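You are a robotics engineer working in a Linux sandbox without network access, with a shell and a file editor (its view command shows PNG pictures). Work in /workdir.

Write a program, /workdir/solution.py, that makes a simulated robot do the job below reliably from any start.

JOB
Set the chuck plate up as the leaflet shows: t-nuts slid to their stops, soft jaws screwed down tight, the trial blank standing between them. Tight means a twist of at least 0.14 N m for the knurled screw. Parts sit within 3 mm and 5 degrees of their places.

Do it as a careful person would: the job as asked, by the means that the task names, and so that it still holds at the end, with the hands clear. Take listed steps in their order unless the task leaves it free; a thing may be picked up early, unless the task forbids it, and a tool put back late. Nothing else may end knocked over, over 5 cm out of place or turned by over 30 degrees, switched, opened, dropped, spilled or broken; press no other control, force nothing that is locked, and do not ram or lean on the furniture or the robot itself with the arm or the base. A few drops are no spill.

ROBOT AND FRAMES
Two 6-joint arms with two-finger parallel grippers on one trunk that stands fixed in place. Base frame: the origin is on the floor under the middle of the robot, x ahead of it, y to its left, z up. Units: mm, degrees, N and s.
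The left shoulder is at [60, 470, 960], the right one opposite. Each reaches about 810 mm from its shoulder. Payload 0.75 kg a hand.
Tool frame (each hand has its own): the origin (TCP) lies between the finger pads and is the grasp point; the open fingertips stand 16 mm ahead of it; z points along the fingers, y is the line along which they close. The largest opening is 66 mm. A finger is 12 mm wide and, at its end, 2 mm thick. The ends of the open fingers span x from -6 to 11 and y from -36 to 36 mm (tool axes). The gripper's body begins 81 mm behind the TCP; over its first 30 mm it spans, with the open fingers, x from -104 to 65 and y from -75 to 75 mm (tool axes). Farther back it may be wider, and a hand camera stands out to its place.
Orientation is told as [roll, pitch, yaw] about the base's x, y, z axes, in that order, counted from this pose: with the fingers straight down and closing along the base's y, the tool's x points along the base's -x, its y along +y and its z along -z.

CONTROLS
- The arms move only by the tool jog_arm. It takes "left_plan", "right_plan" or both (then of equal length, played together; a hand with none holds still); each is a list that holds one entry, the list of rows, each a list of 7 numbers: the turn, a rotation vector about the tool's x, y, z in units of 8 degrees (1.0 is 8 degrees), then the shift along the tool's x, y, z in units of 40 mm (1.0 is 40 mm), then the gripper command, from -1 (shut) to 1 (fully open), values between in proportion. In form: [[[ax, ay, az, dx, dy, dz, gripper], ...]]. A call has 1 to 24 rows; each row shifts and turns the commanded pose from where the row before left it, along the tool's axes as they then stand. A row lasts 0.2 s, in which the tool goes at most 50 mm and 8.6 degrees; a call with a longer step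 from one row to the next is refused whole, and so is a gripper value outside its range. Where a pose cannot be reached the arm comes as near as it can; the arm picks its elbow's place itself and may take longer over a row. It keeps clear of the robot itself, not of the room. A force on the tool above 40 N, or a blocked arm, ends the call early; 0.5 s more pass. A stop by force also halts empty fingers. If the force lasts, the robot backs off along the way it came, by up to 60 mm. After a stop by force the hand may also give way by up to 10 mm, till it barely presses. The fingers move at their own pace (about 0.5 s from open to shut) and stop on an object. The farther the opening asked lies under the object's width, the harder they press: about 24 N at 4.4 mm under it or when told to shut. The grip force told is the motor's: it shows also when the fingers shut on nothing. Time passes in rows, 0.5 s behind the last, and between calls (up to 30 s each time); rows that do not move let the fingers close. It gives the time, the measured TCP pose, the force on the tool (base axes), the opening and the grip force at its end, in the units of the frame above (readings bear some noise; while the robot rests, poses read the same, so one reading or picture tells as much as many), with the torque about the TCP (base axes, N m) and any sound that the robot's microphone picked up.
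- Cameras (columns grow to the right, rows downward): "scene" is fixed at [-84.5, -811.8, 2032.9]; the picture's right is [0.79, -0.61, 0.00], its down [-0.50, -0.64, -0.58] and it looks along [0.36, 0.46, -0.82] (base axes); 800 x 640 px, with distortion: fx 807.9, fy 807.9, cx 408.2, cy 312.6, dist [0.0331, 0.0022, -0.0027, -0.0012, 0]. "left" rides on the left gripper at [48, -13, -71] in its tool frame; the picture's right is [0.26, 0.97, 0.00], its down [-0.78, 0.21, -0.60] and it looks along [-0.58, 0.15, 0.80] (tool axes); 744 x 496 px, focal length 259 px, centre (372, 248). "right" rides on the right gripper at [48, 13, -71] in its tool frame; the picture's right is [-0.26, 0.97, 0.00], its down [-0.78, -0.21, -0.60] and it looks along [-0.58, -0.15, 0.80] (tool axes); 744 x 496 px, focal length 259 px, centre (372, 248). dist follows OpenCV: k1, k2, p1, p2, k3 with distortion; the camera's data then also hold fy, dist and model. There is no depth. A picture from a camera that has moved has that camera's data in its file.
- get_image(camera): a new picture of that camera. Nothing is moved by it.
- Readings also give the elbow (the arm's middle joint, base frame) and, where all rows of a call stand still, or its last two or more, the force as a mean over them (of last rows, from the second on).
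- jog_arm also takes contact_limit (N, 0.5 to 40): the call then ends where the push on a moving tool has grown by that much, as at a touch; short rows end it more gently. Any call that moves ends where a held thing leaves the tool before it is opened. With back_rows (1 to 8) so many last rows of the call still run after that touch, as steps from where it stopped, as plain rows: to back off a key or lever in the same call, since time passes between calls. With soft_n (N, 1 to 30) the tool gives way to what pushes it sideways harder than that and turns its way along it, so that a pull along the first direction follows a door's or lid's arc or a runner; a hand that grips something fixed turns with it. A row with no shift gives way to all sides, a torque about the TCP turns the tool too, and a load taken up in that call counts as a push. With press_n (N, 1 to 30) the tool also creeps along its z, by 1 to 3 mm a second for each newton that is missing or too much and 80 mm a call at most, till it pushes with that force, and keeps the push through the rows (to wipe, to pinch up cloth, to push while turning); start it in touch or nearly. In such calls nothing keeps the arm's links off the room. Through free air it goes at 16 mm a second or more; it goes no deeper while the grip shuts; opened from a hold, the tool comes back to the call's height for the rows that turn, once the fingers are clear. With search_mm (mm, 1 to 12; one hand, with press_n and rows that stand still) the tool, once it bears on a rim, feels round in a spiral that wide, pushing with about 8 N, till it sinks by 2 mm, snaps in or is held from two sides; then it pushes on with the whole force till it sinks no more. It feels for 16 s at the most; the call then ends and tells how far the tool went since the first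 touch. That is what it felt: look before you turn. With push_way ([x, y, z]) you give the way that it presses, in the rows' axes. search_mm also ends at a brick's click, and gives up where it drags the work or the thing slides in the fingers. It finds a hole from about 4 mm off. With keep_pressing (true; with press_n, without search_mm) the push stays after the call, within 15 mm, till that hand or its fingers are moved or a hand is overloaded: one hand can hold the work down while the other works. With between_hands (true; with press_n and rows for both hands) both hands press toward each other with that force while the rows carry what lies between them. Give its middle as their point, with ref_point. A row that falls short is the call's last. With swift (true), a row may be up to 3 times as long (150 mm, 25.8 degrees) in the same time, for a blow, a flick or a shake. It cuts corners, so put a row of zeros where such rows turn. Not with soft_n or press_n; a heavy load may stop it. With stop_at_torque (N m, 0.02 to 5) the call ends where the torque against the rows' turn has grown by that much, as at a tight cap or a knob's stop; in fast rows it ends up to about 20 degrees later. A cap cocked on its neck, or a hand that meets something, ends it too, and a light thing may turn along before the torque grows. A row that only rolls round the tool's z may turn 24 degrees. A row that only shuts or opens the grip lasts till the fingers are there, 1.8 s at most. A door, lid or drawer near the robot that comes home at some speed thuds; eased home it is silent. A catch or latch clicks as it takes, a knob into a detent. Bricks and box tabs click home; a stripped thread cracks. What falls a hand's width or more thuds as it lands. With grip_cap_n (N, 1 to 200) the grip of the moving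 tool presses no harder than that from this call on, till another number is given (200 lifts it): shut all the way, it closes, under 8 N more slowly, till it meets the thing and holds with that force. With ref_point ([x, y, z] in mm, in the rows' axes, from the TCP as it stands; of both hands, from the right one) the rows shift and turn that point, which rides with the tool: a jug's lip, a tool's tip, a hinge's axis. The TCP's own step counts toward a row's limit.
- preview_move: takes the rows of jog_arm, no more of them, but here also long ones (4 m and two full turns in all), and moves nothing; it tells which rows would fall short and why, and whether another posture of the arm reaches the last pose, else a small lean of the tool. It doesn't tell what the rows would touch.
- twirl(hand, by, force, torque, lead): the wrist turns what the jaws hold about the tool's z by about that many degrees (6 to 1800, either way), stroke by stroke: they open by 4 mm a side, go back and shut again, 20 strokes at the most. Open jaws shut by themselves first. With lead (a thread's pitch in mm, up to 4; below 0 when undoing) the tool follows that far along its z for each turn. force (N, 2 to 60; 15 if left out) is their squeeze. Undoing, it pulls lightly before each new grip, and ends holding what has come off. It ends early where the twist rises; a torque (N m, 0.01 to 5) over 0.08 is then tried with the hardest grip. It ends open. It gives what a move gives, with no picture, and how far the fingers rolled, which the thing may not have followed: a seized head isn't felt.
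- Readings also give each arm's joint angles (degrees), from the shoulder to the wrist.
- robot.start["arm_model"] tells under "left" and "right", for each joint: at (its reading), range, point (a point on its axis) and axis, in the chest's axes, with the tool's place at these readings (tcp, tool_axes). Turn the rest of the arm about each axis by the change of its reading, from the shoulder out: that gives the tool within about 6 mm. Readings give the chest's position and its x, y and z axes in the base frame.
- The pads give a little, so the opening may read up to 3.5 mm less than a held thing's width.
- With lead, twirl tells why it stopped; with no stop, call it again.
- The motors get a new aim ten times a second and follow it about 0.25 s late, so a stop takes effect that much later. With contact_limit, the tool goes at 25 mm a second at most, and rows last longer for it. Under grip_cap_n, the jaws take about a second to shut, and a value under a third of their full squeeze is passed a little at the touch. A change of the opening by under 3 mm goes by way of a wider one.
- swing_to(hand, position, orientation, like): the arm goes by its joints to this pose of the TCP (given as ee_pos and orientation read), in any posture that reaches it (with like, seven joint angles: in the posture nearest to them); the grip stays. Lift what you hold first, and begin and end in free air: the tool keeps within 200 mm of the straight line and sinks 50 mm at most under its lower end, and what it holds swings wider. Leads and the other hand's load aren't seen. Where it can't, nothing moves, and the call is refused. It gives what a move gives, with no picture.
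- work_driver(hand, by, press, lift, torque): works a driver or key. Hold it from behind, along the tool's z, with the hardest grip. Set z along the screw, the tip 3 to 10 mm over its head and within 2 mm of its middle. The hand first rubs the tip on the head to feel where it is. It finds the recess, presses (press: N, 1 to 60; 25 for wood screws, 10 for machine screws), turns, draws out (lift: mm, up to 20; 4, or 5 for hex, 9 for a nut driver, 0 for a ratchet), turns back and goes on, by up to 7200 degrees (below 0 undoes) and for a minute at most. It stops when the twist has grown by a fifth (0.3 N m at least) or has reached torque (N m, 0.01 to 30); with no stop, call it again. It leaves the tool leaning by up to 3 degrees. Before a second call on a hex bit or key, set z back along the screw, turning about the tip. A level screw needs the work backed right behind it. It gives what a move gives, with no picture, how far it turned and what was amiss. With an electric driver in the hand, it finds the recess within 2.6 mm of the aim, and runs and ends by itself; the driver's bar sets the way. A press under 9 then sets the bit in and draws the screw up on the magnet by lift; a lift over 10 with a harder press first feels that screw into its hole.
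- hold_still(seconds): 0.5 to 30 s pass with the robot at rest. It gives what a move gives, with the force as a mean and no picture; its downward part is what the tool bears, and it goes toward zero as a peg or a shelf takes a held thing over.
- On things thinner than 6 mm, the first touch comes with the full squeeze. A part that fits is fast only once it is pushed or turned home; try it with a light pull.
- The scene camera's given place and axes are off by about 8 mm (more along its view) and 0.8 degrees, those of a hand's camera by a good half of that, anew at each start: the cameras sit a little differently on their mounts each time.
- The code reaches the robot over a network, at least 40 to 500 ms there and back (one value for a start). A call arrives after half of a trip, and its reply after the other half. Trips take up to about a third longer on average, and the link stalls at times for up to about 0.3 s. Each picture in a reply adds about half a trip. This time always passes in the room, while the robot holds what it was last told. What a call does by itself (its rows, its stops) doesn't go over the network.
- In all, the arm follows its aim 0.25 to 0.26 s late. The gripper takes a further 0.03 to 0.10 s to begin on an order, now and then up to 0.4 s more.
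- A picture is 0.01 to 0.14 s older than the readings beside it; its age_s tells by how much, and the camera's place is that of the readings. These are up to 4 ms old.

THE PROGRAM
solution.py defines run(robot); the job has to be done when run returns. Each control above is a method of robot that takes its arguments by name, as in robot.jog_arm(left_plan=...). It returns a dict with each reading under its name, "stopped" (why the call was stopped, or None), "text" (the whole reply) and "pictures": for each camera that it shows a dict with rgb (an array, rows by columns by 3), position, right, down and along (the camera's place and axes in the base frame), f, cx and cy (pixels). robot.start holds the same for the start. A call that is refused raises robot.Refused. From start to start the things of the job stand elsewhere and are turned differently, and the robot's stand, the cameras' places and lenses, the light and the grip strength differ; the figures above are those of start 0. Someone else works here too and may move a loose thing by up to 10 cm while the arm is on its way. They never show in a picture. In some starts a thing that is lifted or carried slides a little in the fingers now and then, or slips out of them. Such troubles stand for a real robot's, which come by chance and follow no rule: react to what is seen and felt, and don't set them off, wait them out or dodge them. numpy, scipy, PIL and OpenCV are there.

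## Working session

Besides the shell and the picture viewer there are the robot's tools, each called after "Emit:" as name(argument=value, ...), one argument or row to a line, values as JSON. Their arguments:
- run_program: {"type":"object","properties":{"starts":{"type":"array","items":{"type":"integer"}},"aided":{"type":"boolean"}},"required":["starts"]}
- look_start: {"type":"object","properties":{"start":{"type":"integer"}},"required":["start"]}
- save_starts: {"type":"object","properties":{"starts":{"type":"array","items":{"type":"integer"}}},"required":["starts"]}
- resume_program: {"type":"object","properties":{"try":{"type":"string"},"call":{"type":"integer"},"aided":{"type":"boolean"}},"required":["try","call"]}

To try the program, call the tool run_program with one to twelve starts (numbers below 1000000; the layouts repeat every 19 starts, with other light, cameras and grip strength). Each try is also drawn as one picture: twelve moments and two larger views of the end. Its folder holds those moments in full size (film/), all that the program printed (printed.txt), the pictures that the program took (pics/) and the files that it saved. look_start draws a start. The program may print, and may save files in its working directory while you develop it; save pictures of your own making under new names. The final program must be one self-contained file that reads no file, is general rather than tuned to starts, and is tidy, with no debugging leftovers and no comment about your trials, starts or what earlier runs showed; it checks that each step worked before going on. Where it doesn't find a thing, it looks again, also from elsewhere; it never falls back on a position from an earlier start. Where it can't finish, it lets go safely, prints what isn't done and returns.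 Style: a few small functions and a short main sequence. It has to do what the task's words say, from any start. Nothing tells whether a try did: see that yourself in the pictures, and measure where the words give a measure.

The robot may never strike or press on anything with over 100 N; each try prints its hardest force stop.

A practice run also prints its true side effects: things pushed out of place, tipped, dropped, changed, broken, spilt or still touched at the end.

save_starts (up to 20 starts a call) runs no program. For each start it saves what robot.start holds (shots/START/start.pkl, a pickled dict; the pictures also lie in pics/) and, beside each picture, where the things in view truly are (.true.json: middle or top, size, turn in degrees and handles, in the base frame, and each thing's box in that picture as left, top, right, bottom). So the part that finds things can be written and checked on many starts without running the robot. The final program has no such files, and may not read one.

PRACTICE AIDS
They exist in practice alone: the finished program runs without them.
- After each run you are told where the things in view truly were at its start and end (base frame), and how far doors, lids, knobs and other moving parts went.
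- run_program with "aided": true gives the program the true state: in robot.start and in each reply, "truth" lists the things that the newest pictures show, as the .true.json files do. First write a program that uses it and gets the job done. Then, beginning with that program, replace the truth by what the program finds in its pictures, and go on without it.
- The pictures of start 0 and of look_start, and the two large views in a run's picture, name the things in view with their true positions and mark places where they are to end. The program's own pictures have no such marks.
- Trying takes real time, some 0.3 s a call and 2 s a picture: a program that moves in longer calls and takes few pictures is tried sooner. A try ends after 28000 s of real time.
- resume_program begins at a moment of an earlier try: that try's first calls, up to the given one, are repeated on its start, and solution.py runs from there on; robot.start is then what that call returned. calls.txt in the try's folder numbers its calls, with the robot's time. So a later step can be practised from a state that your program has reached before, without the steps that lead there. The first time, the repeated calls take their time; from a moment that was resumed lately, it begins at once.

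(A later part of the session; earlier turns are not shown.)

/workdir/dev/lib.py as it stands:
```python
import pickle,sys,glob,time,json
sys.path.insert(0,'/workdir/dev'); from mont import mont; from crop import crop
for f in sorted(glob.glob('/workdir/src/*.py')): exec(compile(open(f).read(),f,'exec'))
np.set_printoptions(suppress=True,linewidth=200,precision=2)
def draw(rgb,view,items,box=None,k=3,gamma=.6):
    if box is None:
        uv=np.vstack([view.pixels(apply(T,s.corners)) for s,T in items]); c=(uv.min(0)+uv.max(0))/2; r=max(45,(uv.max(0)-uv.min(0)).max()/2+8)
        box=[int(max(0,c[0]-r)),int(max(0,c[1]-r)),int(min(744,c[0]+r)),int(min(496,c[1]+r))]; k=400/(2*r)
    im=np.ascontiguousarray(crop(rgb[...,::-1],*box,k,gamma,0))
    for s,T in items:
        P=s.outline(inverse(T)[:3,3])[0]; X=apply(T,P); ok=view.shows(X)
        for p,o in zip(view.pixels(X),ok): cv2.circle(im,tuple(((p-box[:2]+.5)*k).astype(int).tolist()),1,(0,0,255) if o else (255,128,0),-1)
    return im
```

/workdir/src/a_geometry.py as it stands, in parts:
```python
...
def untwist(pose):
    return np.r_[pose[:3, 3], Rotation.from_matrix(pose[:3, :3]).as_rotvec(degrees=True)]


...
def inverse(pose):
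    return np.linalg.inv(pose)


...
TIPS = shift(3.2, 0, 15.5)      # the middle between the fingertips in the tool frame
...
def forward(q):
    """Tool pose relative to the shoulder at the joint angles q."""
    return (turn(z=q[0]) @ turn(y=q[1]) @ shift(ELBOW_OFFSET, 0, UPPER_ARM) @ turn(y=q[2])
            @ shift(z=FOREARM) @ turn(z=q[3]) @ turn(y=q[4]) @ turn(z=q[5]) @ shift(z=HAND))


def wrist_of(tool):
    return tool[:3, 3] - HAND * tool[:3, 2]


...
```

```bash
cd /workdir && ls runs/011_start0; cat runs/011_start0/notes.txt; cat > dev/fr.py <<'E'
from lib import *
for s in (0,9,4):
    D=pickle.load(open(f'/workdir/runs/011_start{s}/fric.pkl','rb'))
    print('start',s)
    for d in D[:28] if s==0 else []:
        n,tag,q0,q,aim,leads,qg=d
        print(n[0],'%-7s'%tag,'dq',(q-q0).round(1),'aim-q',(aim-q).round(2),'goal-q',(qg-q).round(2),leads.astype(int), 'r %.0f'%np.hypot(*wrist_of(forward(q))[:2]))
    for tag in ('travel','still','m20','still2','m5','m2'):
        for n in ('left','right'):
            E=np.array([untwist(inverse(forward(d[6])@TIPS)@forward(d[3])@TIPS) for d in D if d[1]==tag and d[0]==n])
            print(tag,n,'mean',E.mean(0),'sd',E.std(0))
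E
cd dev && python3 fr.py
```

```text
calls.txt
film
film.png
fric.pkl
log.pkl
notes.txt
pics
printed.txt
solution.py

start 0
r travel  dq [ 16.7  38.6 -29.5   7.2  -7.5  62. ] aim-q [ 0.07 -0.22 -0.75  0.1   0.16  0.38] goal-q [-0.04  0.03  0.02 -0.05  0.01  0.23] [ 1  1 -1  1  1  1] r 430
r still   dq [ 0.   0.  -0.1 -0.   0.   0. ] aim-q [ 0.06 -0.26 -0.67  0.1   0.12  0.36] goal-q [-0.05 -0.01  0.1  -0.05 -0.03  0.21] [ 1  1 -1  1  1  1] r 430
r m20     dq [ 0.  -0.4  4.2  0.2 -3.4 -0.2] aim-q [ 0.26 -1.78  0.22  0.11 -0.57 -0.03] goal-q [ 0.15 -0.11  0.19 -0.04 -0.42  0.12] [ 1 -1  1  1 -1 -1] r 419
r m20     dq [ 0.4  3.3 -2.5  0.1 -1.2  0.1] aim-q [ 0.21 -0.05 -1.12  0.11 -0.03  0.34] goal-q [ 0.1   0.2  -0.35 -0.04  0.12  0.19] [ 1  1 -1  1 -1  1] r 432
r still2  dq [ 0.   0.  -0.1 -0.   0.   0. ] aim-q [ 0.2  -0.1  -1.05  0.11 -0.06  0.33] goal-q [ 0.09  0.15 -0.27 -0.04  0.09  0.18] [ 1  1 -1  1 -1  1] r 432
r m5      dq [ 0.2  0.8 -1.7 -0.2  1.   0.4] aim-q [ 0.12 -0.25 -0.76 -0.01 -0.05  0.15] goal-q [ 0.01  0.    0.01  0.14 -0.2  -0.  ] [ 1  1 -1 -1  1  1] r 438
r m2      dq [ 0.1 -0.3  0.5  0.3 -0.3 -0. ] aim-q [ 0.21 -1.59 -0.2   0.   -0.12  0.38] goal-q [ 0.1   0.14 -0.23 -0.15  0.03  0.23] [ 1 -1  1  1 -1  1] r 436
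r travel  dq [  -8.6  -16.7   16.4  -18.6    1.5 -144.2] aim-q [-0.29 -1.28 -0.13 -0.18  0.26 -0.27] goal-q [-0.18  0.24 -0.15 -0.03  0.11 -0.12] [-1 -1  1 -1  1 -1] r 357
r still   dq [ 0.  -0.   0.  -0.1  0.   0.1] aim-q [-0.34 -1.26 -0.16 -0.07  0.24 -0.37] goal-q [-0.23  0.25 -0.19  0.08  0.09 -0.22] [-1 -1  1 -1  1 -1] r 357
r m20     dq [ 2.5 -1.9  1.7  0.2  0.7  2.4] aim-q [ 0.08 -1.36  0.19  0.19 -0.04  0.19] goal-q [-0.03  0.12  0.16  0.04 -0.19  0.04] [ 1 -1  1  1  1  1] r 348
r m20     dq [-1.3 -0.  -2.9  0.2  2.4 -1.8] aim-q [-0.35  0.05 -1.21  0.18  0.57 -0.38] goal-q [-0.24  0.29 -0.44  0.03  0.42 -0.23] [-1  1 -1  1  1 -1] r 355
r still2  dq [-0.   0.  -0.1  0.   0.1 -0. ] aim-q [-0.34  0.02 -1.12  0.18  0.51 -0.37] goal-q [-0.23  0.26 -0.34  0.03  0.36 -0.22] [-1  1 -1  1  1 -1] r 355
r m5      dq [-0.5  0.1 -0.9  0.   0.7 -0.7] aim-q [-0.27  0.17 -1.27  0.18  0.54 -0.2 ] goal-q [-0.16  0.41 -0.5   0.03  0.39 -0.05] [-1  1 -1  1  1 -1] r 358
r m2      dq [-0.   0.1 -0.4  0.3  0.7  0. ] aim-q [-0.11 -0.18 -0.86 -0.07  0.12  0.17] goal-q [-0.    0.06 -0.08 -0.22 -0.03  0.02] [-1  1 -1  1  1  1] r 359
r travel  dq [ 22.9  43.7 -64.4   8.   15.8 -58.1] aim-q [ 0.21  0.14 -1.7  -0.02  0.54 -0.13] goal-q [ 0.1   0.4  -0.93 -0.17  0.39  0.02] [ 1  1 -1  1  1 -1] r 565
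r still   dq [-0.   0.4 -0.6  0.   0.4 -0. ] aim-q [ 0.21 -0.22 -1.06 -0.04  0.12 -0.11] goal-q [ 0.1   0.04 -0.29 -0.19 -0.03  0.04] [ 1  1 -1  1  1 -1] r 566
r m20     dq [-1.1 -4.4  8.3 -0.  -3.7 -0.9] aim-q [-0.17 -2.45  0.38 -0.28 -0.59 -0.27] goal-q [-0.06 -0.42  0.36 -0.13 -0.44 -0.12] [-1 -1  1 -1 -1 -1] r 551
r m20     dq [-0.5 -0.6  4.6 -0.  -4.1 -0.3] aim-q [-0.18 -2.22  0.21 -0.27 -0.51 -0.26] goal-q [-0.07 -0.2   0.19 -0.12 -0.36 -0.11] [-1 -1  1 -1 -1 -1] r 546
r still2  dq [-0.  -0.1  0.1  0.1 -0.1 -0. ] aim-q [-0.15 -2.12  0.08 -0.34 -0.39 -0.22] goal-q [-0.04 -0.1   0.05 -0.19 -0.24 -0.07] [-1 -1  1 -1 -1 -1] r 545
r m5      dq [ 0.4  0.6 -0.6 -0.1 -0.2  0.4] aim-q [ 0.14 -0.33 -0.94 -0.24  0.01  0.12] goal-q [ 0.03 -0.07 -0.16 -0.09  0.16 -0.03] [ 1  1 -1 -1 -1  1] r 547
r m2      dq [-0.  -0.   0.1 -0.1 -0.  -0.1] aim-q [-0.25 -2.38  0.32 -0.18 -0.25 -0.26] goal-q [-0.14 -0.36  0.3  -0.03 -0.1  -0.11] [-1 -1  1 -1 -1 -1] r 547
r travel  dq [-11.4 -17.4  27.3   0.3   2.1 116.6] aim-q [-0.21 -1.76 -0.09 -0.09  0.07  0.43] goal-q [-0.1   0.05 -0.11 -0.24 -0.08  0.28] [-1 -1  1  1  1  1] r 469
r still   dq [ 0.   0.  -0.  -0.   0.1  0. ] aim-q [-0.22 -1.77 -0.04 -0.07 -0.07  0.42] goal-q [-0.11  0.04 -0.07 -0.22 -0.22  0.27] [-1 -1  1  1  1  1] r 469
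r m20     dq [-1.4  2.7 -2.1 -0.5 -1.  -1. ] aim-q [-0.33 -0.16 -1.03 -0.17  0.02 -0.24] goal-q [-0.22  0.09 -0.26 -0.02  0.17 -0.09] [-1  1 -1 -1 -1 -1] r 479
r m20     dq [-1.7  0.9 -3.8 -0.3  2.8 -1.5] aim-q [-0.31 -0.25 -0.97 -0.1   0.37 -0.43] goal-q [-0.2   0.   -0.2   0.05  0.22 -0.28] [-1  1 -1 -1  1 -1] r 488
r still2  dq [-0.   0.  -0.1 -0.   0.1 -0.1] aim-q [-0.3  -0.3  -0.84 -0.08  0.29 -0.31] goal-q [-0.19 -0.04 -0.06  0.07  0.14 -0.16] [-1  1 -1 -1  1 -1] r 488
r m5      dq [-0.3  0.6 -0.2  0.  -0.2 -0.2] aim-q [-0.27 -0.38 -0.64 -0.14 -0.35 -0.37] goal-q [-0.16 -0.13  0.14  0.01 -0.2  -0.22] [-1  1 -1 -1 -1 -1] r 490
r m2      dq [-0.2  0.  -0.1 -0.  -0.1 -0.2] aim-q [-0.22 -0.21 -1.06 -0.15  0.3  -0.33] goal-q [-0.11  0.04 -0.28 -0.    0.15 -0.18] [-1  1 -1 -1  1 -1] r 490
travel left mean [-0.09  0.18 -0.04 -0.06  0.01 -0.04] sd [0.94 0.58 0.96 0.15 0.13 0.25]
travel right mean [ 0.03 -0.05  0.1   0.03 -0.01 -0.06] sd [0.77 1.11 0.78 0.15 0.13 0.16]
still left mean [-0.26  0.14 -0.18 -0.04 -0.01 -0.03] sd [0.74 0.52 0.96 0.16 0.15 0.23]
still right mean [ 0.17  0.   -0.    0.01  0.01 -0.06] sd [0.75 1.12 0.77 0.18 0.15 0.16]
m20 left mean [0.18 0.17 0.08 0.01 0.02 0.  ] sd [0.73 0.61 0.85 0.2  0.19 0.15]
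m20 right mean [-0.24 -0.14  0.45  0.07  0.01  0.01] sd [0.81 0.95 0.98 0.19 0.16 0.13]
still2 left mean [ 0.29  0.26  0.14  0.02  0.01 -0.02] sd [0.61 0.62 0.78 0.21 0.18 0.16]
still2 right mean [-0.24 -0.03  0.39  0.09 -0.05  0.  ] sd [0.74 0.79 0.82 0.14 0.12 0.14]
m5 left mean [ 0.24  0.41 -0.15 -0.03  0.1  -0.05] sd [0.54 0.82 0.64 0.15 0.11 0.15]
m5 right mean [-0.08  0.14  0.55  0.08 -0.04 -0.06] sd [0.69 0.85 0.86 0.13 0.11 0.16]
m2 left mean [ 0.19  0.25  0.09 -0.01  0.03 -0.05] sd [0.87 0.8  1.12 0.24 0.17 0.09]
m2 right mean [ 0.39 -0.3   0.59  0.03  0.01  0.  ] sd [0.72 0.83 0.92 0.09 0.1  0.08]
start 9
travel left mean [ 0.16  0.08  0.38  0.09  0.1  -0.03] sd [0.71 0.51 0.9  0.13 0.07 0.09]
travel right mean [ 0.31 -0.17  0.33  0.02  0.06  0.04] sd [0.49 0.83 0.9  0.16 0.18 0.13]
still left mean [ 0.09  0.14  0.38  0.07  0.09 -0.06] sd [0.88 0.47 0.93 0.14 0.08 0.11]
still right mean [0.2  0.02 0.28 0.01 0.05 0.05] sd [0.39 0.69 0.91 0.15 0.17 0.1 ]
m20 left mean [-0.22  0.28  0.98  0.11 -0.02  0.02] sd [0.87 0.99 1.81 0.37 0.17 0.12]
m20 right mean [ 0.23 -0.23  0.74  0.02  0.08 -0.04] sd [0.71 0.69 1.43 0.24 0.13 0.09]
still2 left mean [-0.1   0.46  0.88 -0.01 -0.01  0.01] sd [0.99 0.84 1.49 0.33 0.17 0.1 ]
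still2 right mean [ 0.41 -0.01  0.9  -0.01  0.08 -0.07] sd [0.6  0.79 1.31 0.22 0.13 0.07]
m5 left mean [-0.02  0.17 -0.07 -0.01  0.   -0.03] sd [0.78 0.75 1.06 0.08 0.11 0.09]
m5 right mean [ 0.24 -0.38  1.    0.03  0.03 -0.04] sd [0.79 0.37 1.47 0.21 0.12 0.08]
m2 left mean [ 0.19  0.35 -0.51  0.01  0.07 -0.01] sd [0.83 0.74 2.36 0.16 0.17 0.1 ]
m2 right mean [ 0.1   0.21  1.14 -0.03  0.05  0.  ] sd [0.46 0.68 1.63 0.21 0.17 0.06]
start 4
travel left mean [ 0.46  0.04  0.48 -0.1   0.08  0.01] sd [0.54 0.49 1.33 0.21 0.15 0.23]
travel right mean [ 0.12  0.25  0.74 -0.05 -0.05  0.03] sd [0.76 0.65 1.22 0.18 0.2  0.15]
still left mean [ 0.39 -0.07  0.46 -0.11  0.1   0.03] sd [0.43 0.39 1.34 0.19 0.12 0.23]
still right mean [-0.05  0.3   0.67 -0.05 -0.04  0.02] sd [0.6  0.63 1.19 0.17 0.18 0.13]
m20 left mean [ 0.15  0.08 -0.   -0.08  0.01  0.03] sd [0.75 0.58 1.1  0.16 0.11 0.1 ]
m20 right mean [ 0.11  0.03  0.72  0.03 -0.05 -0.02] sd [0.51 0.78 0.76 0.19 0.08 0.11]
still2 left mean [ 0.18  0.1   0.16 -0.09 -0.02  0.03] sd [0.74 0.42 1.12 0.18 0.06 0.11]
still2 right mean [ 0.15  0.18  0.25 -0.01 -0.05  0.  ] sd [0.4  0.61 0.82 0.19 0.13 0.05]
m5 left mean [ 0.02  0.03  0.25 -0.03 -0.06  0.03] sd [0.65 0.68 1.17 0.14 0.14 0.18]
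m5 right mean [ 0.05  0.42  0.88 -0.05 -0.03  0.01] sd [0.56 0.52 1.24 0.19 0.14 0.08]
m2 left mean [ 0.22 -0.13  0.29 -0.03  0.01  0.  ] sd [0.51 0.45 0.52 0.11 0.09 0.17]
m2 right mean [ 0.2   0.31  0.69 -0.02  0.02  0.02] sd [0.53 0.35 0.85 0.15 0.1  0.07]
```

```bash
cd /workdir && cat > dev/fr2.py <<'E'
from lib import *
for s in (0,9,4):
  D=pickle.load(open(f'/workdir/runs/011_start{s}/fric.pkl','rb'))
  for n in ('left','right'):
    out=[]
    for j in range(6):
        X=[];Y=[]
        for d in D:
            if d[0]!=n or d[1].startswith('still'): continue
            _,tag,q0,q,aim,leads,qg=d
            if abs(q[j]-q0[j])<0.3: continue
            r=np.hypot(*wrist_of(forward(q))[:2])
            X.append([leads[j],1,leads[j]*(r-480)/100,(r-480)/100] if j in(1,2) else [leads[j],1]); Y.append(aim[j]-q[j])
        X=np.array(X);Y=np.array(Y); c=np.linalg.lstsq(X,Y,rcond=None)[0]
        out.append('%s sd %.2f'%(c,(Y-X@c).std()))
    print(s,n[0],' | '.join(out))
E
cd dev && python3 fr2.py
```

```text
0 l [ 0.17 -0.01] sd 0.10 | [ 0.79 -1.12  0.1  -0.27] sd 0.15 | [ 0.41 -0.3  -0.03  0.07] sd 0.23 | [ 0.07 -0.02] sd 0.14 | [ 0.2  -0.13] sd 0.21 | [0.15 0.03] sd 0.23
0 r [ 0.2  -0.07] sd 0.07 | [ 0.87 -1.05  0.25 -0.24] sd 0.11 | [ 0.49 -0.56  0.11 -0.03] sd 0.24 | [ 0.14 -0.05] sd 0.11 | [0.19 0.07] sd 0.22 | [ 0.23 -0.03] sd 0.15
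9 l [0.17 0.02] sd 0.10 | [ 0.9  -1.23  0.23 -0.3 ] sd 0.14 | [ 0.44 -0.07  0.07  0.09] sd 0.38 | [ 0.1  -0.04] sd 0.19 | [ 0.19 -0.23] sd 0.30 | [0.15 0.02] sd 0.18
9 r [ 0.14 -0.04] sd 0.07 | [ 0.86 -1.17  0.19 -0.26] sd 0.11 | [ 0.43 -0.34  0.04 -0.09] sd 0.21 | [0.12 0.03] sd 0.12 | [ 0.15 -0.11] sd 0.20 | [ 0.17 -0.04] sd 0.13
4 l [0.14 0.05] sd 0.08 | [ 0.79 -1.1   0.13 -0.38] sd 0.09 | [ 0.5  -0.37 -0.11  0.13] sd 0.18 | [ 0.07 -0.09] sd 0.07 | [ 0.23 -0.13] sd 0.19 | [0.25 0.04] sd 0.17
4 r [0.13 0.04] sd 0.08 | [ 0.82 -1.08  0.13 -0.21] sd 0.13 | [ 0.4  -0.53 -0.03 -0.13] sd 0.25 | [ 0.16 -0.02] sd 0.17 | [0.19 0.07] sd 0.25 | [0.15 0.03] sd 0.14
```

```bash
cd /workdir && ls shots/0 shots/0/pics; python3 - <<'E'
import json,glob,numpy as np
for s in range(19):
    T={}
    for f in sorted(glob.glob(f'shots/{s}/**/*scene*.true.json',recursive=True)):
        d=json.load(open(f))
        if s==0: print(str(d)[:500])
        L=d if isinstance(d,list) else d.get('things',d)
        for t in L: T.setdefault(t['name'],[]).append(t)
    p=T['bare chuck plate'][0]; c=np.array(p['centre'][:2]) if 'centre' in p else None
    print(s,'plate',c.round(),'yaw',p.get('yaw'),'dL %.0f dR %.0f'%(np.hypot(*(c-(60,470))),np.hypot(*(c-(60,-470)))),{k:len(v) for k,v in T.items() if k not in('bare chuck plate','leaflet')})
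E
cat dev/top.py
```

```text
shots/0:
pics
start.pkl

shots/0/pics:
000_left.json
000_left.png
000_left.true.json
000_right.json
000_right.png
000_right.true.json
000_scene.json
000_scene.png
000_scene.true.json
{'time_s': 0.0, 'things': [{'name': 'bare chuck plate', 'centre': [555.0, 20.0, 761.0], 'size': [212.0, 211.0, 42.0], 'yaw': 180.0, 'tilt': 0, 'foot_top_z': [740.0, 782.0], 'box': [360, 204, 464, 295]}, {'name': 't-nut', 'centre': [430.0, 416.0, 754.0], 'size': [36.0, 26.0, 28.0], 'yaw': -29.0, 'tilt': 0, 'foot_top_z': [740.0, 768.0], 'box': [248, 158, 267, 176]}, {'name': 'soft jaw', 'centre': [491.0, -179.0, 757.0], 'size': [70.0, 35.0, 34.0], 'yaw': 159.0, 'tilt': 0, 'foot_top_z': [740.0, 774
0 plate [555.  20.] yaw 180.0 dL 669 dR 697 {'t-nut': 3, 'soft jaw': 3, 'trial blank': 1, 'knurled screw': 3, 'screw holder': 1}
1 plate [536. 123.] yaw 0.0 dL 589 dR 760 {'t-nut': 3, 'soft jaw': 3, 'trial blank': 1, 'knurled screw': 3, 'screw holder': 1}
2 plate [458.  85.] yaw 180.0 dL 554 dR 683 {'t-nut': 3, 'soft jaw': 3, 'trial blank': 1, 'knurled screw': 3, 'screw holder': 1}
3 plate [447. 160.] yaw -17.0 dL 496 dR 739 {'t-nut': 3, 'soft jaw': 3, 'trial blank': 1, 'knurled screw': 3, 'screw holder': 1}
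4 plate [492.  -9.] yaw -59.0 dL 645 dR 632 {'t-nut': 3, 'soft jaw': 3, 'trial blank': 1, 'knurled screw': 3, 'screw holder': 1}
5 plate [453.  91.] yaw -59.0 dL 546 dR 685 {'t-nut': 3, 'soft jaw': 3, 'trial blank': 1, 'knurled screw': 3, 'screw holder': 1}
6 plate [503.  58.] yaw 37.0 dL 605 dR 689 {'t-nut': 3, 'soft jaw': 3, 'trial blank': 1, 'knurled screw': 3, 'screw holder': 1}
7 plate [455.  70.] yaw 180.0 dL 562 dR 669 {'t-nut': 3, 'soft jaw': 3, 'trial blank': 1, 'knurled screw': 3, 'screw holder': 1}
8 plate [555.  70.] yaw 180.0 dL 636 dR 733 {'t-nut': 3, 'soft jaw': 3, 'trial blank': 1, 'knurled screw': 3, 'screw holder': 1}
9 plate [555. 170.] yaw 180.0 dL 579 dR 809 {'t-nut': 3, 'soft jaw': 3, 'trial blank': 1, 'knurled screw': 3, 'green sensor lead': 1, 'red plug': 1, 'green plug': 2}
10 plate [510.  33.] yaw -19.0 dL 627 dR 675 {'t-nut': 3, 'soft jaw': 3, 'trial blank': 1, 'knurled screw': 3, 'green sensor lead': 1, 'red plug': 1, 'green plug': 2}
11 plate [455.  20.] yaw 180.0 dL 599 dR 629 {'t-nut': 3, 'soft jaw': 3, 'trial blank': 1, 'knurled screw': 3, 'screw holder': 1}
12 plate [455.  70.] yaw 180.0 dL 562 dR 669 {'t-nut': 3, 'soft jaw': 3, 'trial blank': 1, 'knurled screw': 3, 'screw holder': 1}
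13 plate [461. 103.] yaw -42.0 dL 544 dR 699 {'t-nut': 3, 'soft jaw': 3, 'trial blank': 1, 'knurled screw': 3, 'screw holder': 1}
14 plate [541. 147.] yaw 113.0 dL 579 dR 782 {'t-nut': 3, 'soft jaw': 3, 'trial blank': 1, 'knurled screw': 3, 'screw holder': 1}
15 plate [505.  70.] yaw 180.0 dL 598 dR 700 {'t-nut': 3, 'soft jaw': 3, 'trial blank': 1, 'knurled screw': 3, 'screw holder': 1}
16 plate [441. 106.] yaw -104.0 dL 527 dR 691 {'t-nut': 3, 'soft jaw': 3, 'trial blank': 1, 'knurled screw': 3, 'screw holder': 1}
17 plate [405.  20.] yaw 180.0 dL 567 dR 599 {'t-nut': 3, 'soft jaw': 3, 'trial blank': 1, 'knurled screw': 3, 'screw holder': 1}
18 plate [555. 120.] yaw 180.0 dL 606 dR 770 {'t-nut': 3, 'soft jaw': 3, 'trial blank': 1, 'knurled screw': 3, 'screw holder': 1}
import pickle,cv2,numpy as np,sys,json
sys.path.insert(0,'dev'); from mont import mont
ims=[]
for s in range(19):
    p=pickle.load(open(f'shots/{s}/start.pkl','rb'))['pictures']['scene']
    k=.38; xs=np.arange(900,150,-1/k); ys=np.arange(700,-500,-1/k)
    Y,X=np.meshgrid(ys,xs); P=np.stack([X,Y,X*0+740],-1)
    R=np.array([p['right'],p['down'],p['along']]); Q=(P-p['position'])@R.T
    uv=cv2.projectPoints(Q.reshape(-1,3),np.zeros(3),np.zeros(3),np.array([[p['f'],0,p['cx']],[0,p['fy'],p['cy']],[0,0,1]]),np.array(p['dist'],float))[0].reshape(*X.shape,2).astype(np.float32)
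    im=cv2.remap(p['rgb'][...,::-1],uv[...,0],uv[...,1],cv2.INTER_LINEAR).copy()
    px=lambda x,y:(int((700-y)*k),int((900-x)*k))
    for y in(470,-470):
        for r in (520,595): cv2.circle(im,px(60,y),int(r*k),(0,255,255) if r==520 else (0,0,255),1)
    for x in (300,400): cv2.line(im,px(x,700),px(x,660),(255,255,255))
    cv2.putText(im,str(s),(5,20),0,.7,(255,255,255),2); ims.append(im)
mont(ims,4)
```

```bash
cd /workdir && python3 dev/top.py; cat dev/mont.py; ls -la v | tail -5; python3 - <<'E'
import json
for t in json.load(open('shots/9/pics/000_scene.true.json'))['things']: print(t['name'],t['centre'],t['size'],t['yaw'])
E
```

```text
import sys,cv2,numpy as np
def mont(ims,cols=2,out='v/m.jpg',sc=1):
    ims=[cv2.resize(i,None,fx=sc,fy=sc,interpolation=cv2.INTER_CUBIC if sc>1 else cv2.INTER_AREA) for i in ims]
    h=max(i.shape[0] for i in ims); w=max(i.shape[1] for i in ims)
    ims=[cv2.copyMakeBorder(i,0,h-i.shape[0],0,w-i.shape[1],cv2.BORDER_CONSTANT) for i in ims]
    while len(ims)%cols: ims.append(ims[0]*0)
    cv2.imwrite(out,np.vstack([np.hstack(ims[i:i+cols]) for i in range(0,len(ims),cols)]),[cv2.IMWRITE_JPEG_QUALITY,92])
if __name__=='__main__':
    mont([cv2.imread(f) for f in sys.argv[4:]],int(sys.argv[2]),sys.argv[1],float(sys.argv[3]))
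-rw-r--r-- 1 agent agent 523378 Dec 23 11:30 sc0.jpg
-rw-r--r-- 1 agent agent 475157 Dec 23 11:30 sc12.jpg
-rw-r--r-- 1 agent agent 441315 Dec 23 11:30 sc16.jpg
-rw-r--r-- 1 agent agent 502417 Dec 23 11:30 sc4.jpg
-rw-r--r-- 1 agent agent 554096 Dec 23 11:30 sc8.jpg
bare chuck plate [555.0, 170.0, 761.0] [212.0, 211.0, 42.0] 180.0
t-nut [508.0, 525.0, 754.0] [36.0, 26.0, 28.0] -36.0
soft jaw [395.0, 37.0, 757.0] [70.0, 35.0, 34.0] 167.0
t-nut [408.0, 313.0, 754.0] [36.0, 26.0, 28.0] -17.0
soft jaw [551.0, -94.0, 757.0] [70.0, 35.0, 34.0] 176.0
t-nut [497.0, 414.0, 754.0] [36.0, 26.0, 28.0] -124.0
soft jaw [511.0, -203.0, 757.0] [70.0, 35.0, 34.0] 22.0
trial blank [542.0, -9.0, 777.0] [50.0, 50.0, 75.0] 117.0
knurled screw [601.0, 471.0, 765.0] [19.0, 19.0, 41.0] -74.0
knurled screw [615.0, 423.0, 765.0] [19.0, 19.0, 41.0] -74.0
knurled screw [629.0, 375.0, 765.0] [19.0, 19.0, 41.0] -74.0Traceback (most recent call last):
  File "<stdin>", line 2, in <module>
KeyError: 'size'
```

View /workdir/v/m.jpg

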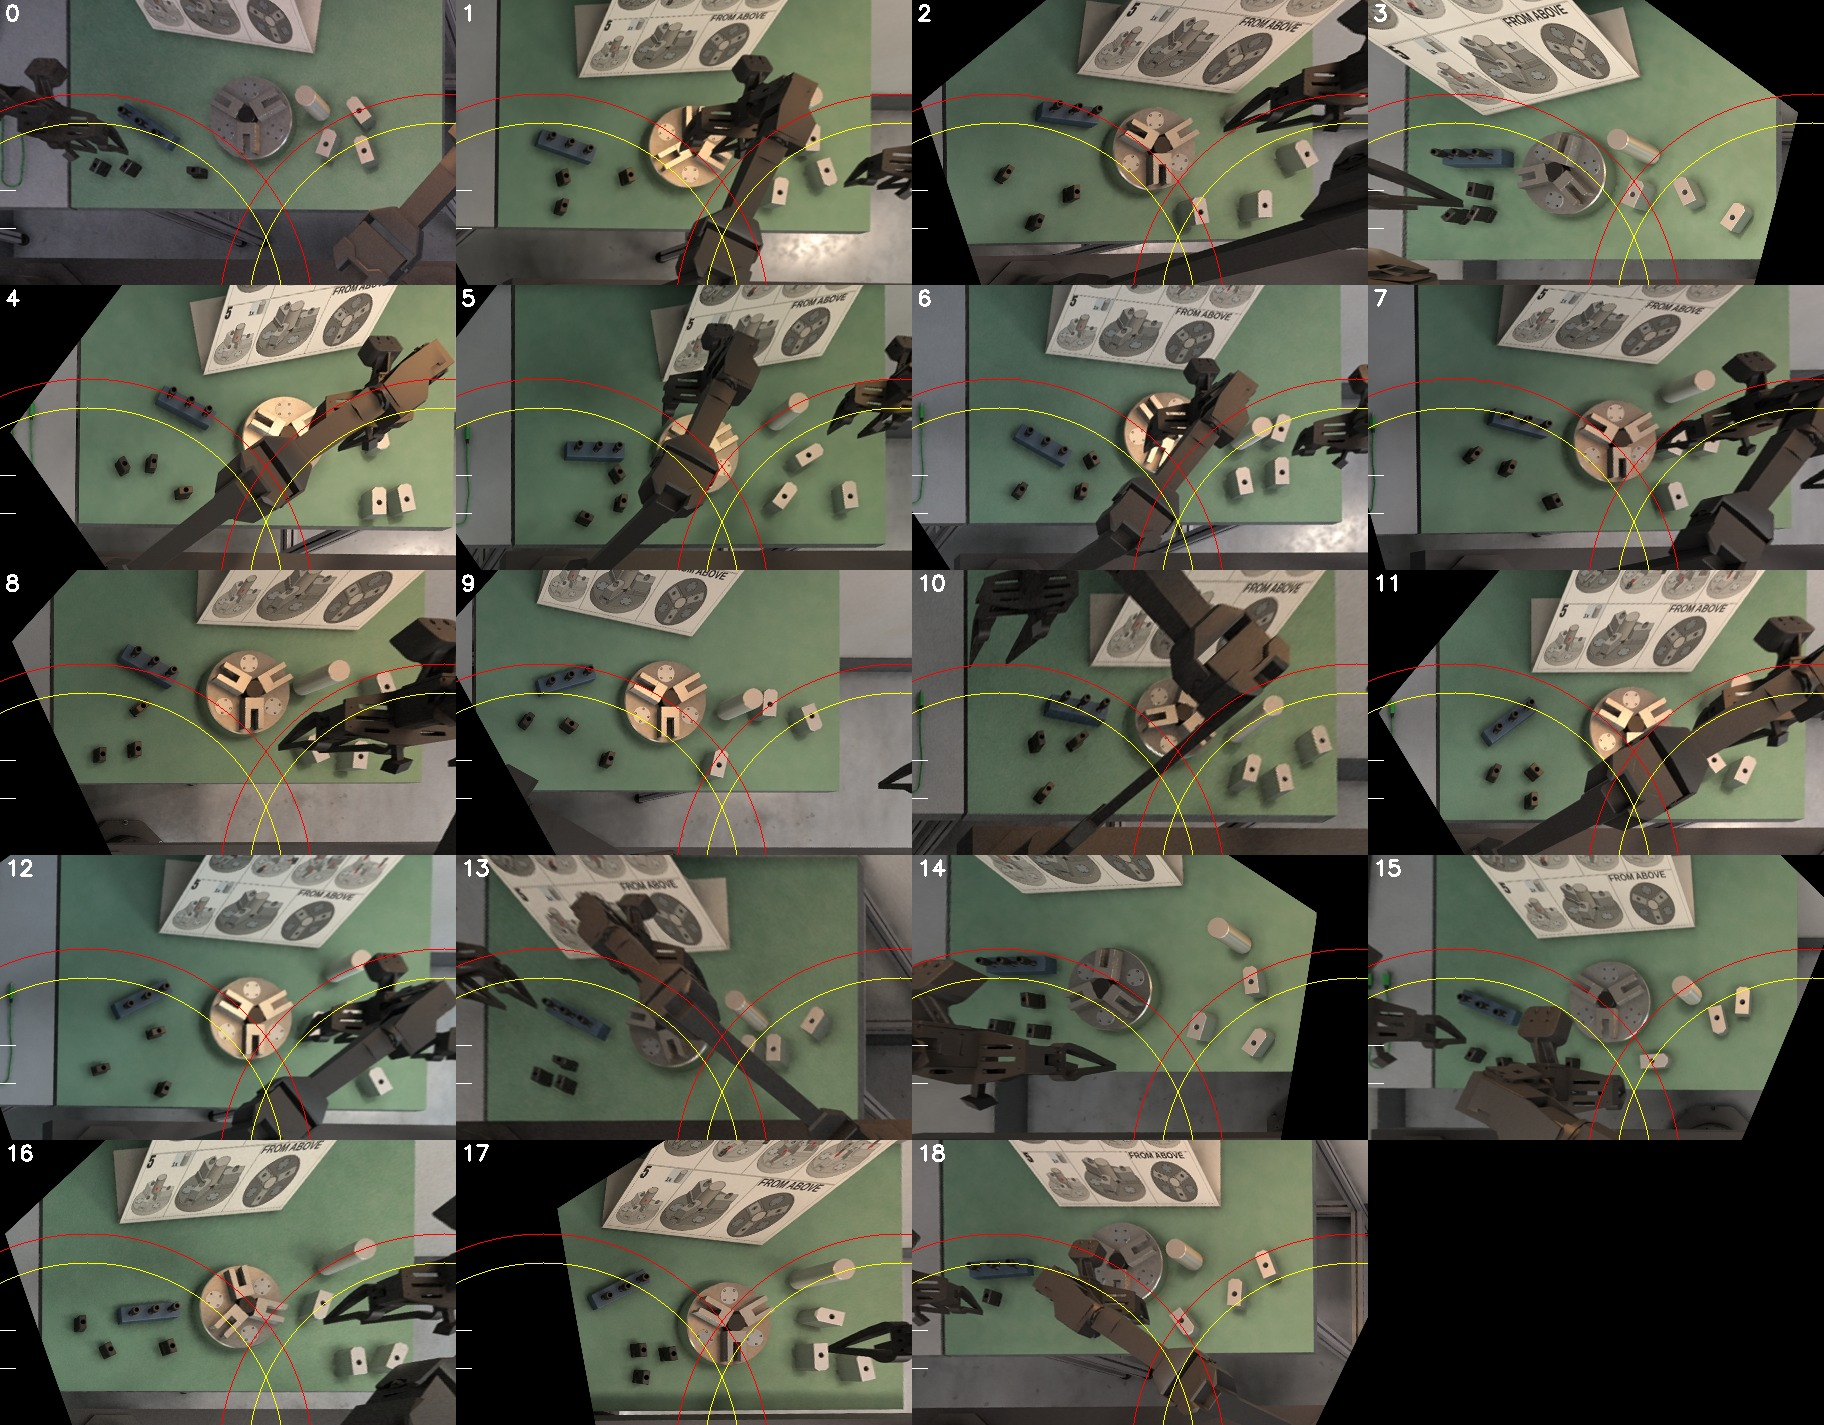

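```bash
cd /workdir && python3 - <<'E'
import json
for s in (9,10):
  for t in json.load(open(f'shots/{s}/pics/000_scene.true.json'))['things']:
    if 'plug' in t['name'] or 'lead' in t['name']: print(s,t)
E
```

```text
9 {'name': 'green sensor lead', 'centre': [483.0, 805.0, 743.0], 'corners': [[389.0, 825.0, 742.0], [387.0, 790.0, 742.0], [595.0, 781.0, 746.0], [595.0, 829.0, 746.0]], 'top_z': 747.0}
9 {'name': 'red plug', 'centre': [581.0, 876.0, 747.0], 'size': [16.0, 14.0, 50.0], 'yaw': -90.0, 'tilt': 90, 'foot_top_z': [740.0, 754.0]}
9 {'name': 'green plug', 'centre': [621.0, 781.0, 746.0], 'size': [15.0, 13.0, 50.0], 'yaw': -90.0, 'tilt': 90, 'foot_top_z': [740.0, 753.0]}
9 {'name': 'green plug', 'centre': [621.0, 829.0, 746.0], 'size': [15.0, 13.0, 50.0], 'yaw': -90.0, 'tilt': 90, 'foot_top_z': [740.0, 753.0]}
10 {'name': 'green sensor lead', 'centre': [433.0, 705.0, 743.0], 'corners': [[339.0, 725.0, 742.0], [337.0, 690.0, 742.0], [545.0, 681.0, 746.0], [545.0, 729.0, 746.0]], 'top_z': 747.0, 'box': [146, 474, 239, 549]}
10 {'name': 'red plug', 'centre': [531.0, 776.0, 747.0], 'size': [16.0, 14.0, 50.0], 'yaw': -90.0, 'tilt': 90, 'foot_top_z': [740.0, 754.0], 'box': [118, 498, 139, 516]}
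10 {'name': 'green plug', 'centre': [571.0, 729.0, 746.0], 'size': [15.0, 13.0, 50.0], 'yaw': -90.0, 'tilt': 90, 'foot_top_z': [740.0, 753.0], 'box': [129, 475, 149, 491]}
10 {'name': 'green plug', 'centre': [571.0, 681.0, 746.0], 'size': [15.0, 13.0, 50.0], 'yaw': -90.0, 'tilt': 90, 'foot_top_z': [740.0, 753.0], 'box': [152, 461, 171, 477]}
```

```bash
cd /workdir && python3 - <<'E'
import json,glob,numpy as np,pickle
for s in range(19):
    T={}
    for f in sorted(glob.glob(f'shots/{s}/pics/*.true.json')):
        for t in json.load(open(f))['things']: T.setdefault(t['name'],{})[tuple(t['centre'])]=t
    p=list(T['bare chuck plate'].values())[0]
    L=list(T.get('leaflet',{}).values())
    print(s,p['centre'][:2],[{k:v for k,v in l.items() if k not in('box','name')} for l in L], [ (h['centre'],h['yaw']) for h in T.get('screw holder',{}).values()])
E
```

```text
0 [555.0, 20.0] [] [([535.0, 291.0, 751.0], -124.0)]
1 [536.0, 123.0] [] [([537.0, 436.0, 751.0], -109.0)]
2 [458.0, 85.0] [{'centre': [734.0, 41.0, 873.0], 'size': [420.0, 193.0, 265.0], 'yaw': -98.0, 'tilt': 0, 'foot_top_z': [740.0, 1005.0]}] [([557.0, 295.0, 751.0], -98.0)]
3 [447.0, 160.0] [{'centre': [753.0, 219.0, 873.0], 'size': [420.0, 193.0, 265.0], 'yaw': -76.0, 'tilt': 0, 'foot_top_z': [740.0, 1005.0]}] [([491.0, 400.0, 751.0], -90.0)]
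4 [492.0, -9.0] [] [([574.0, 237.0, 751.0], -117.0)]
5 [453.0, 91.0] [{'centre': [783.0, -22.0, 873.0], 'size': [420.0, 193.0, 265.0], 'yaw': -81.0, 'tilt': 0, 'foot_top_z': [740.0, 1005.0]}] [([468.0, 352.0, 751.0], -92.0)]
6 [503.0, 58.0] [] [([478.0, 368.0, 751.0], -120.0)]
7 [455.0, 70.0] [] [([510.0, 305.0, 751.0], -105.0)]
8 [555.0, 70.0] [] [([627.0, 315.0, 751.0], -119.0)]
9 [555.0, 170.0] [] []
10 [510.0, 33.0] [] []
11 [455.0, 20.0] [] [([479.0, 327.0, 751.0], -54.0)]
12 [455.0, 70.0] [] [([505.0, 345.0, 751.0], -63.0)]
13 [461.0, 103.0] [] [([490.0, 356.0, 751.0], -117.0)]
14 [541.0, 147.0] [] [([606.0, 394.0, 751.0], -89.0)]
15 [505.0, 70.0] [] [([492.0, 394.0, 751.0], -112.0)]
16 [441.0, 106.0] [] [([431.0, 334.0, 751.0], -84.0)]
17 [405.0, 20.0] [{'centre': [735.0, 106.0, 873.0], 'size': [420.0, 193.0, 265.0], 'yaw': -97.0, 'tilt': 0, 'foot_top_z': [740.0, 1005.0]}] [([498.0, 289.0, 751.0], -64.0)]
18 [555.0, 120.0] [] [([550.0, 443.0, 751.0], -86.0)]
```

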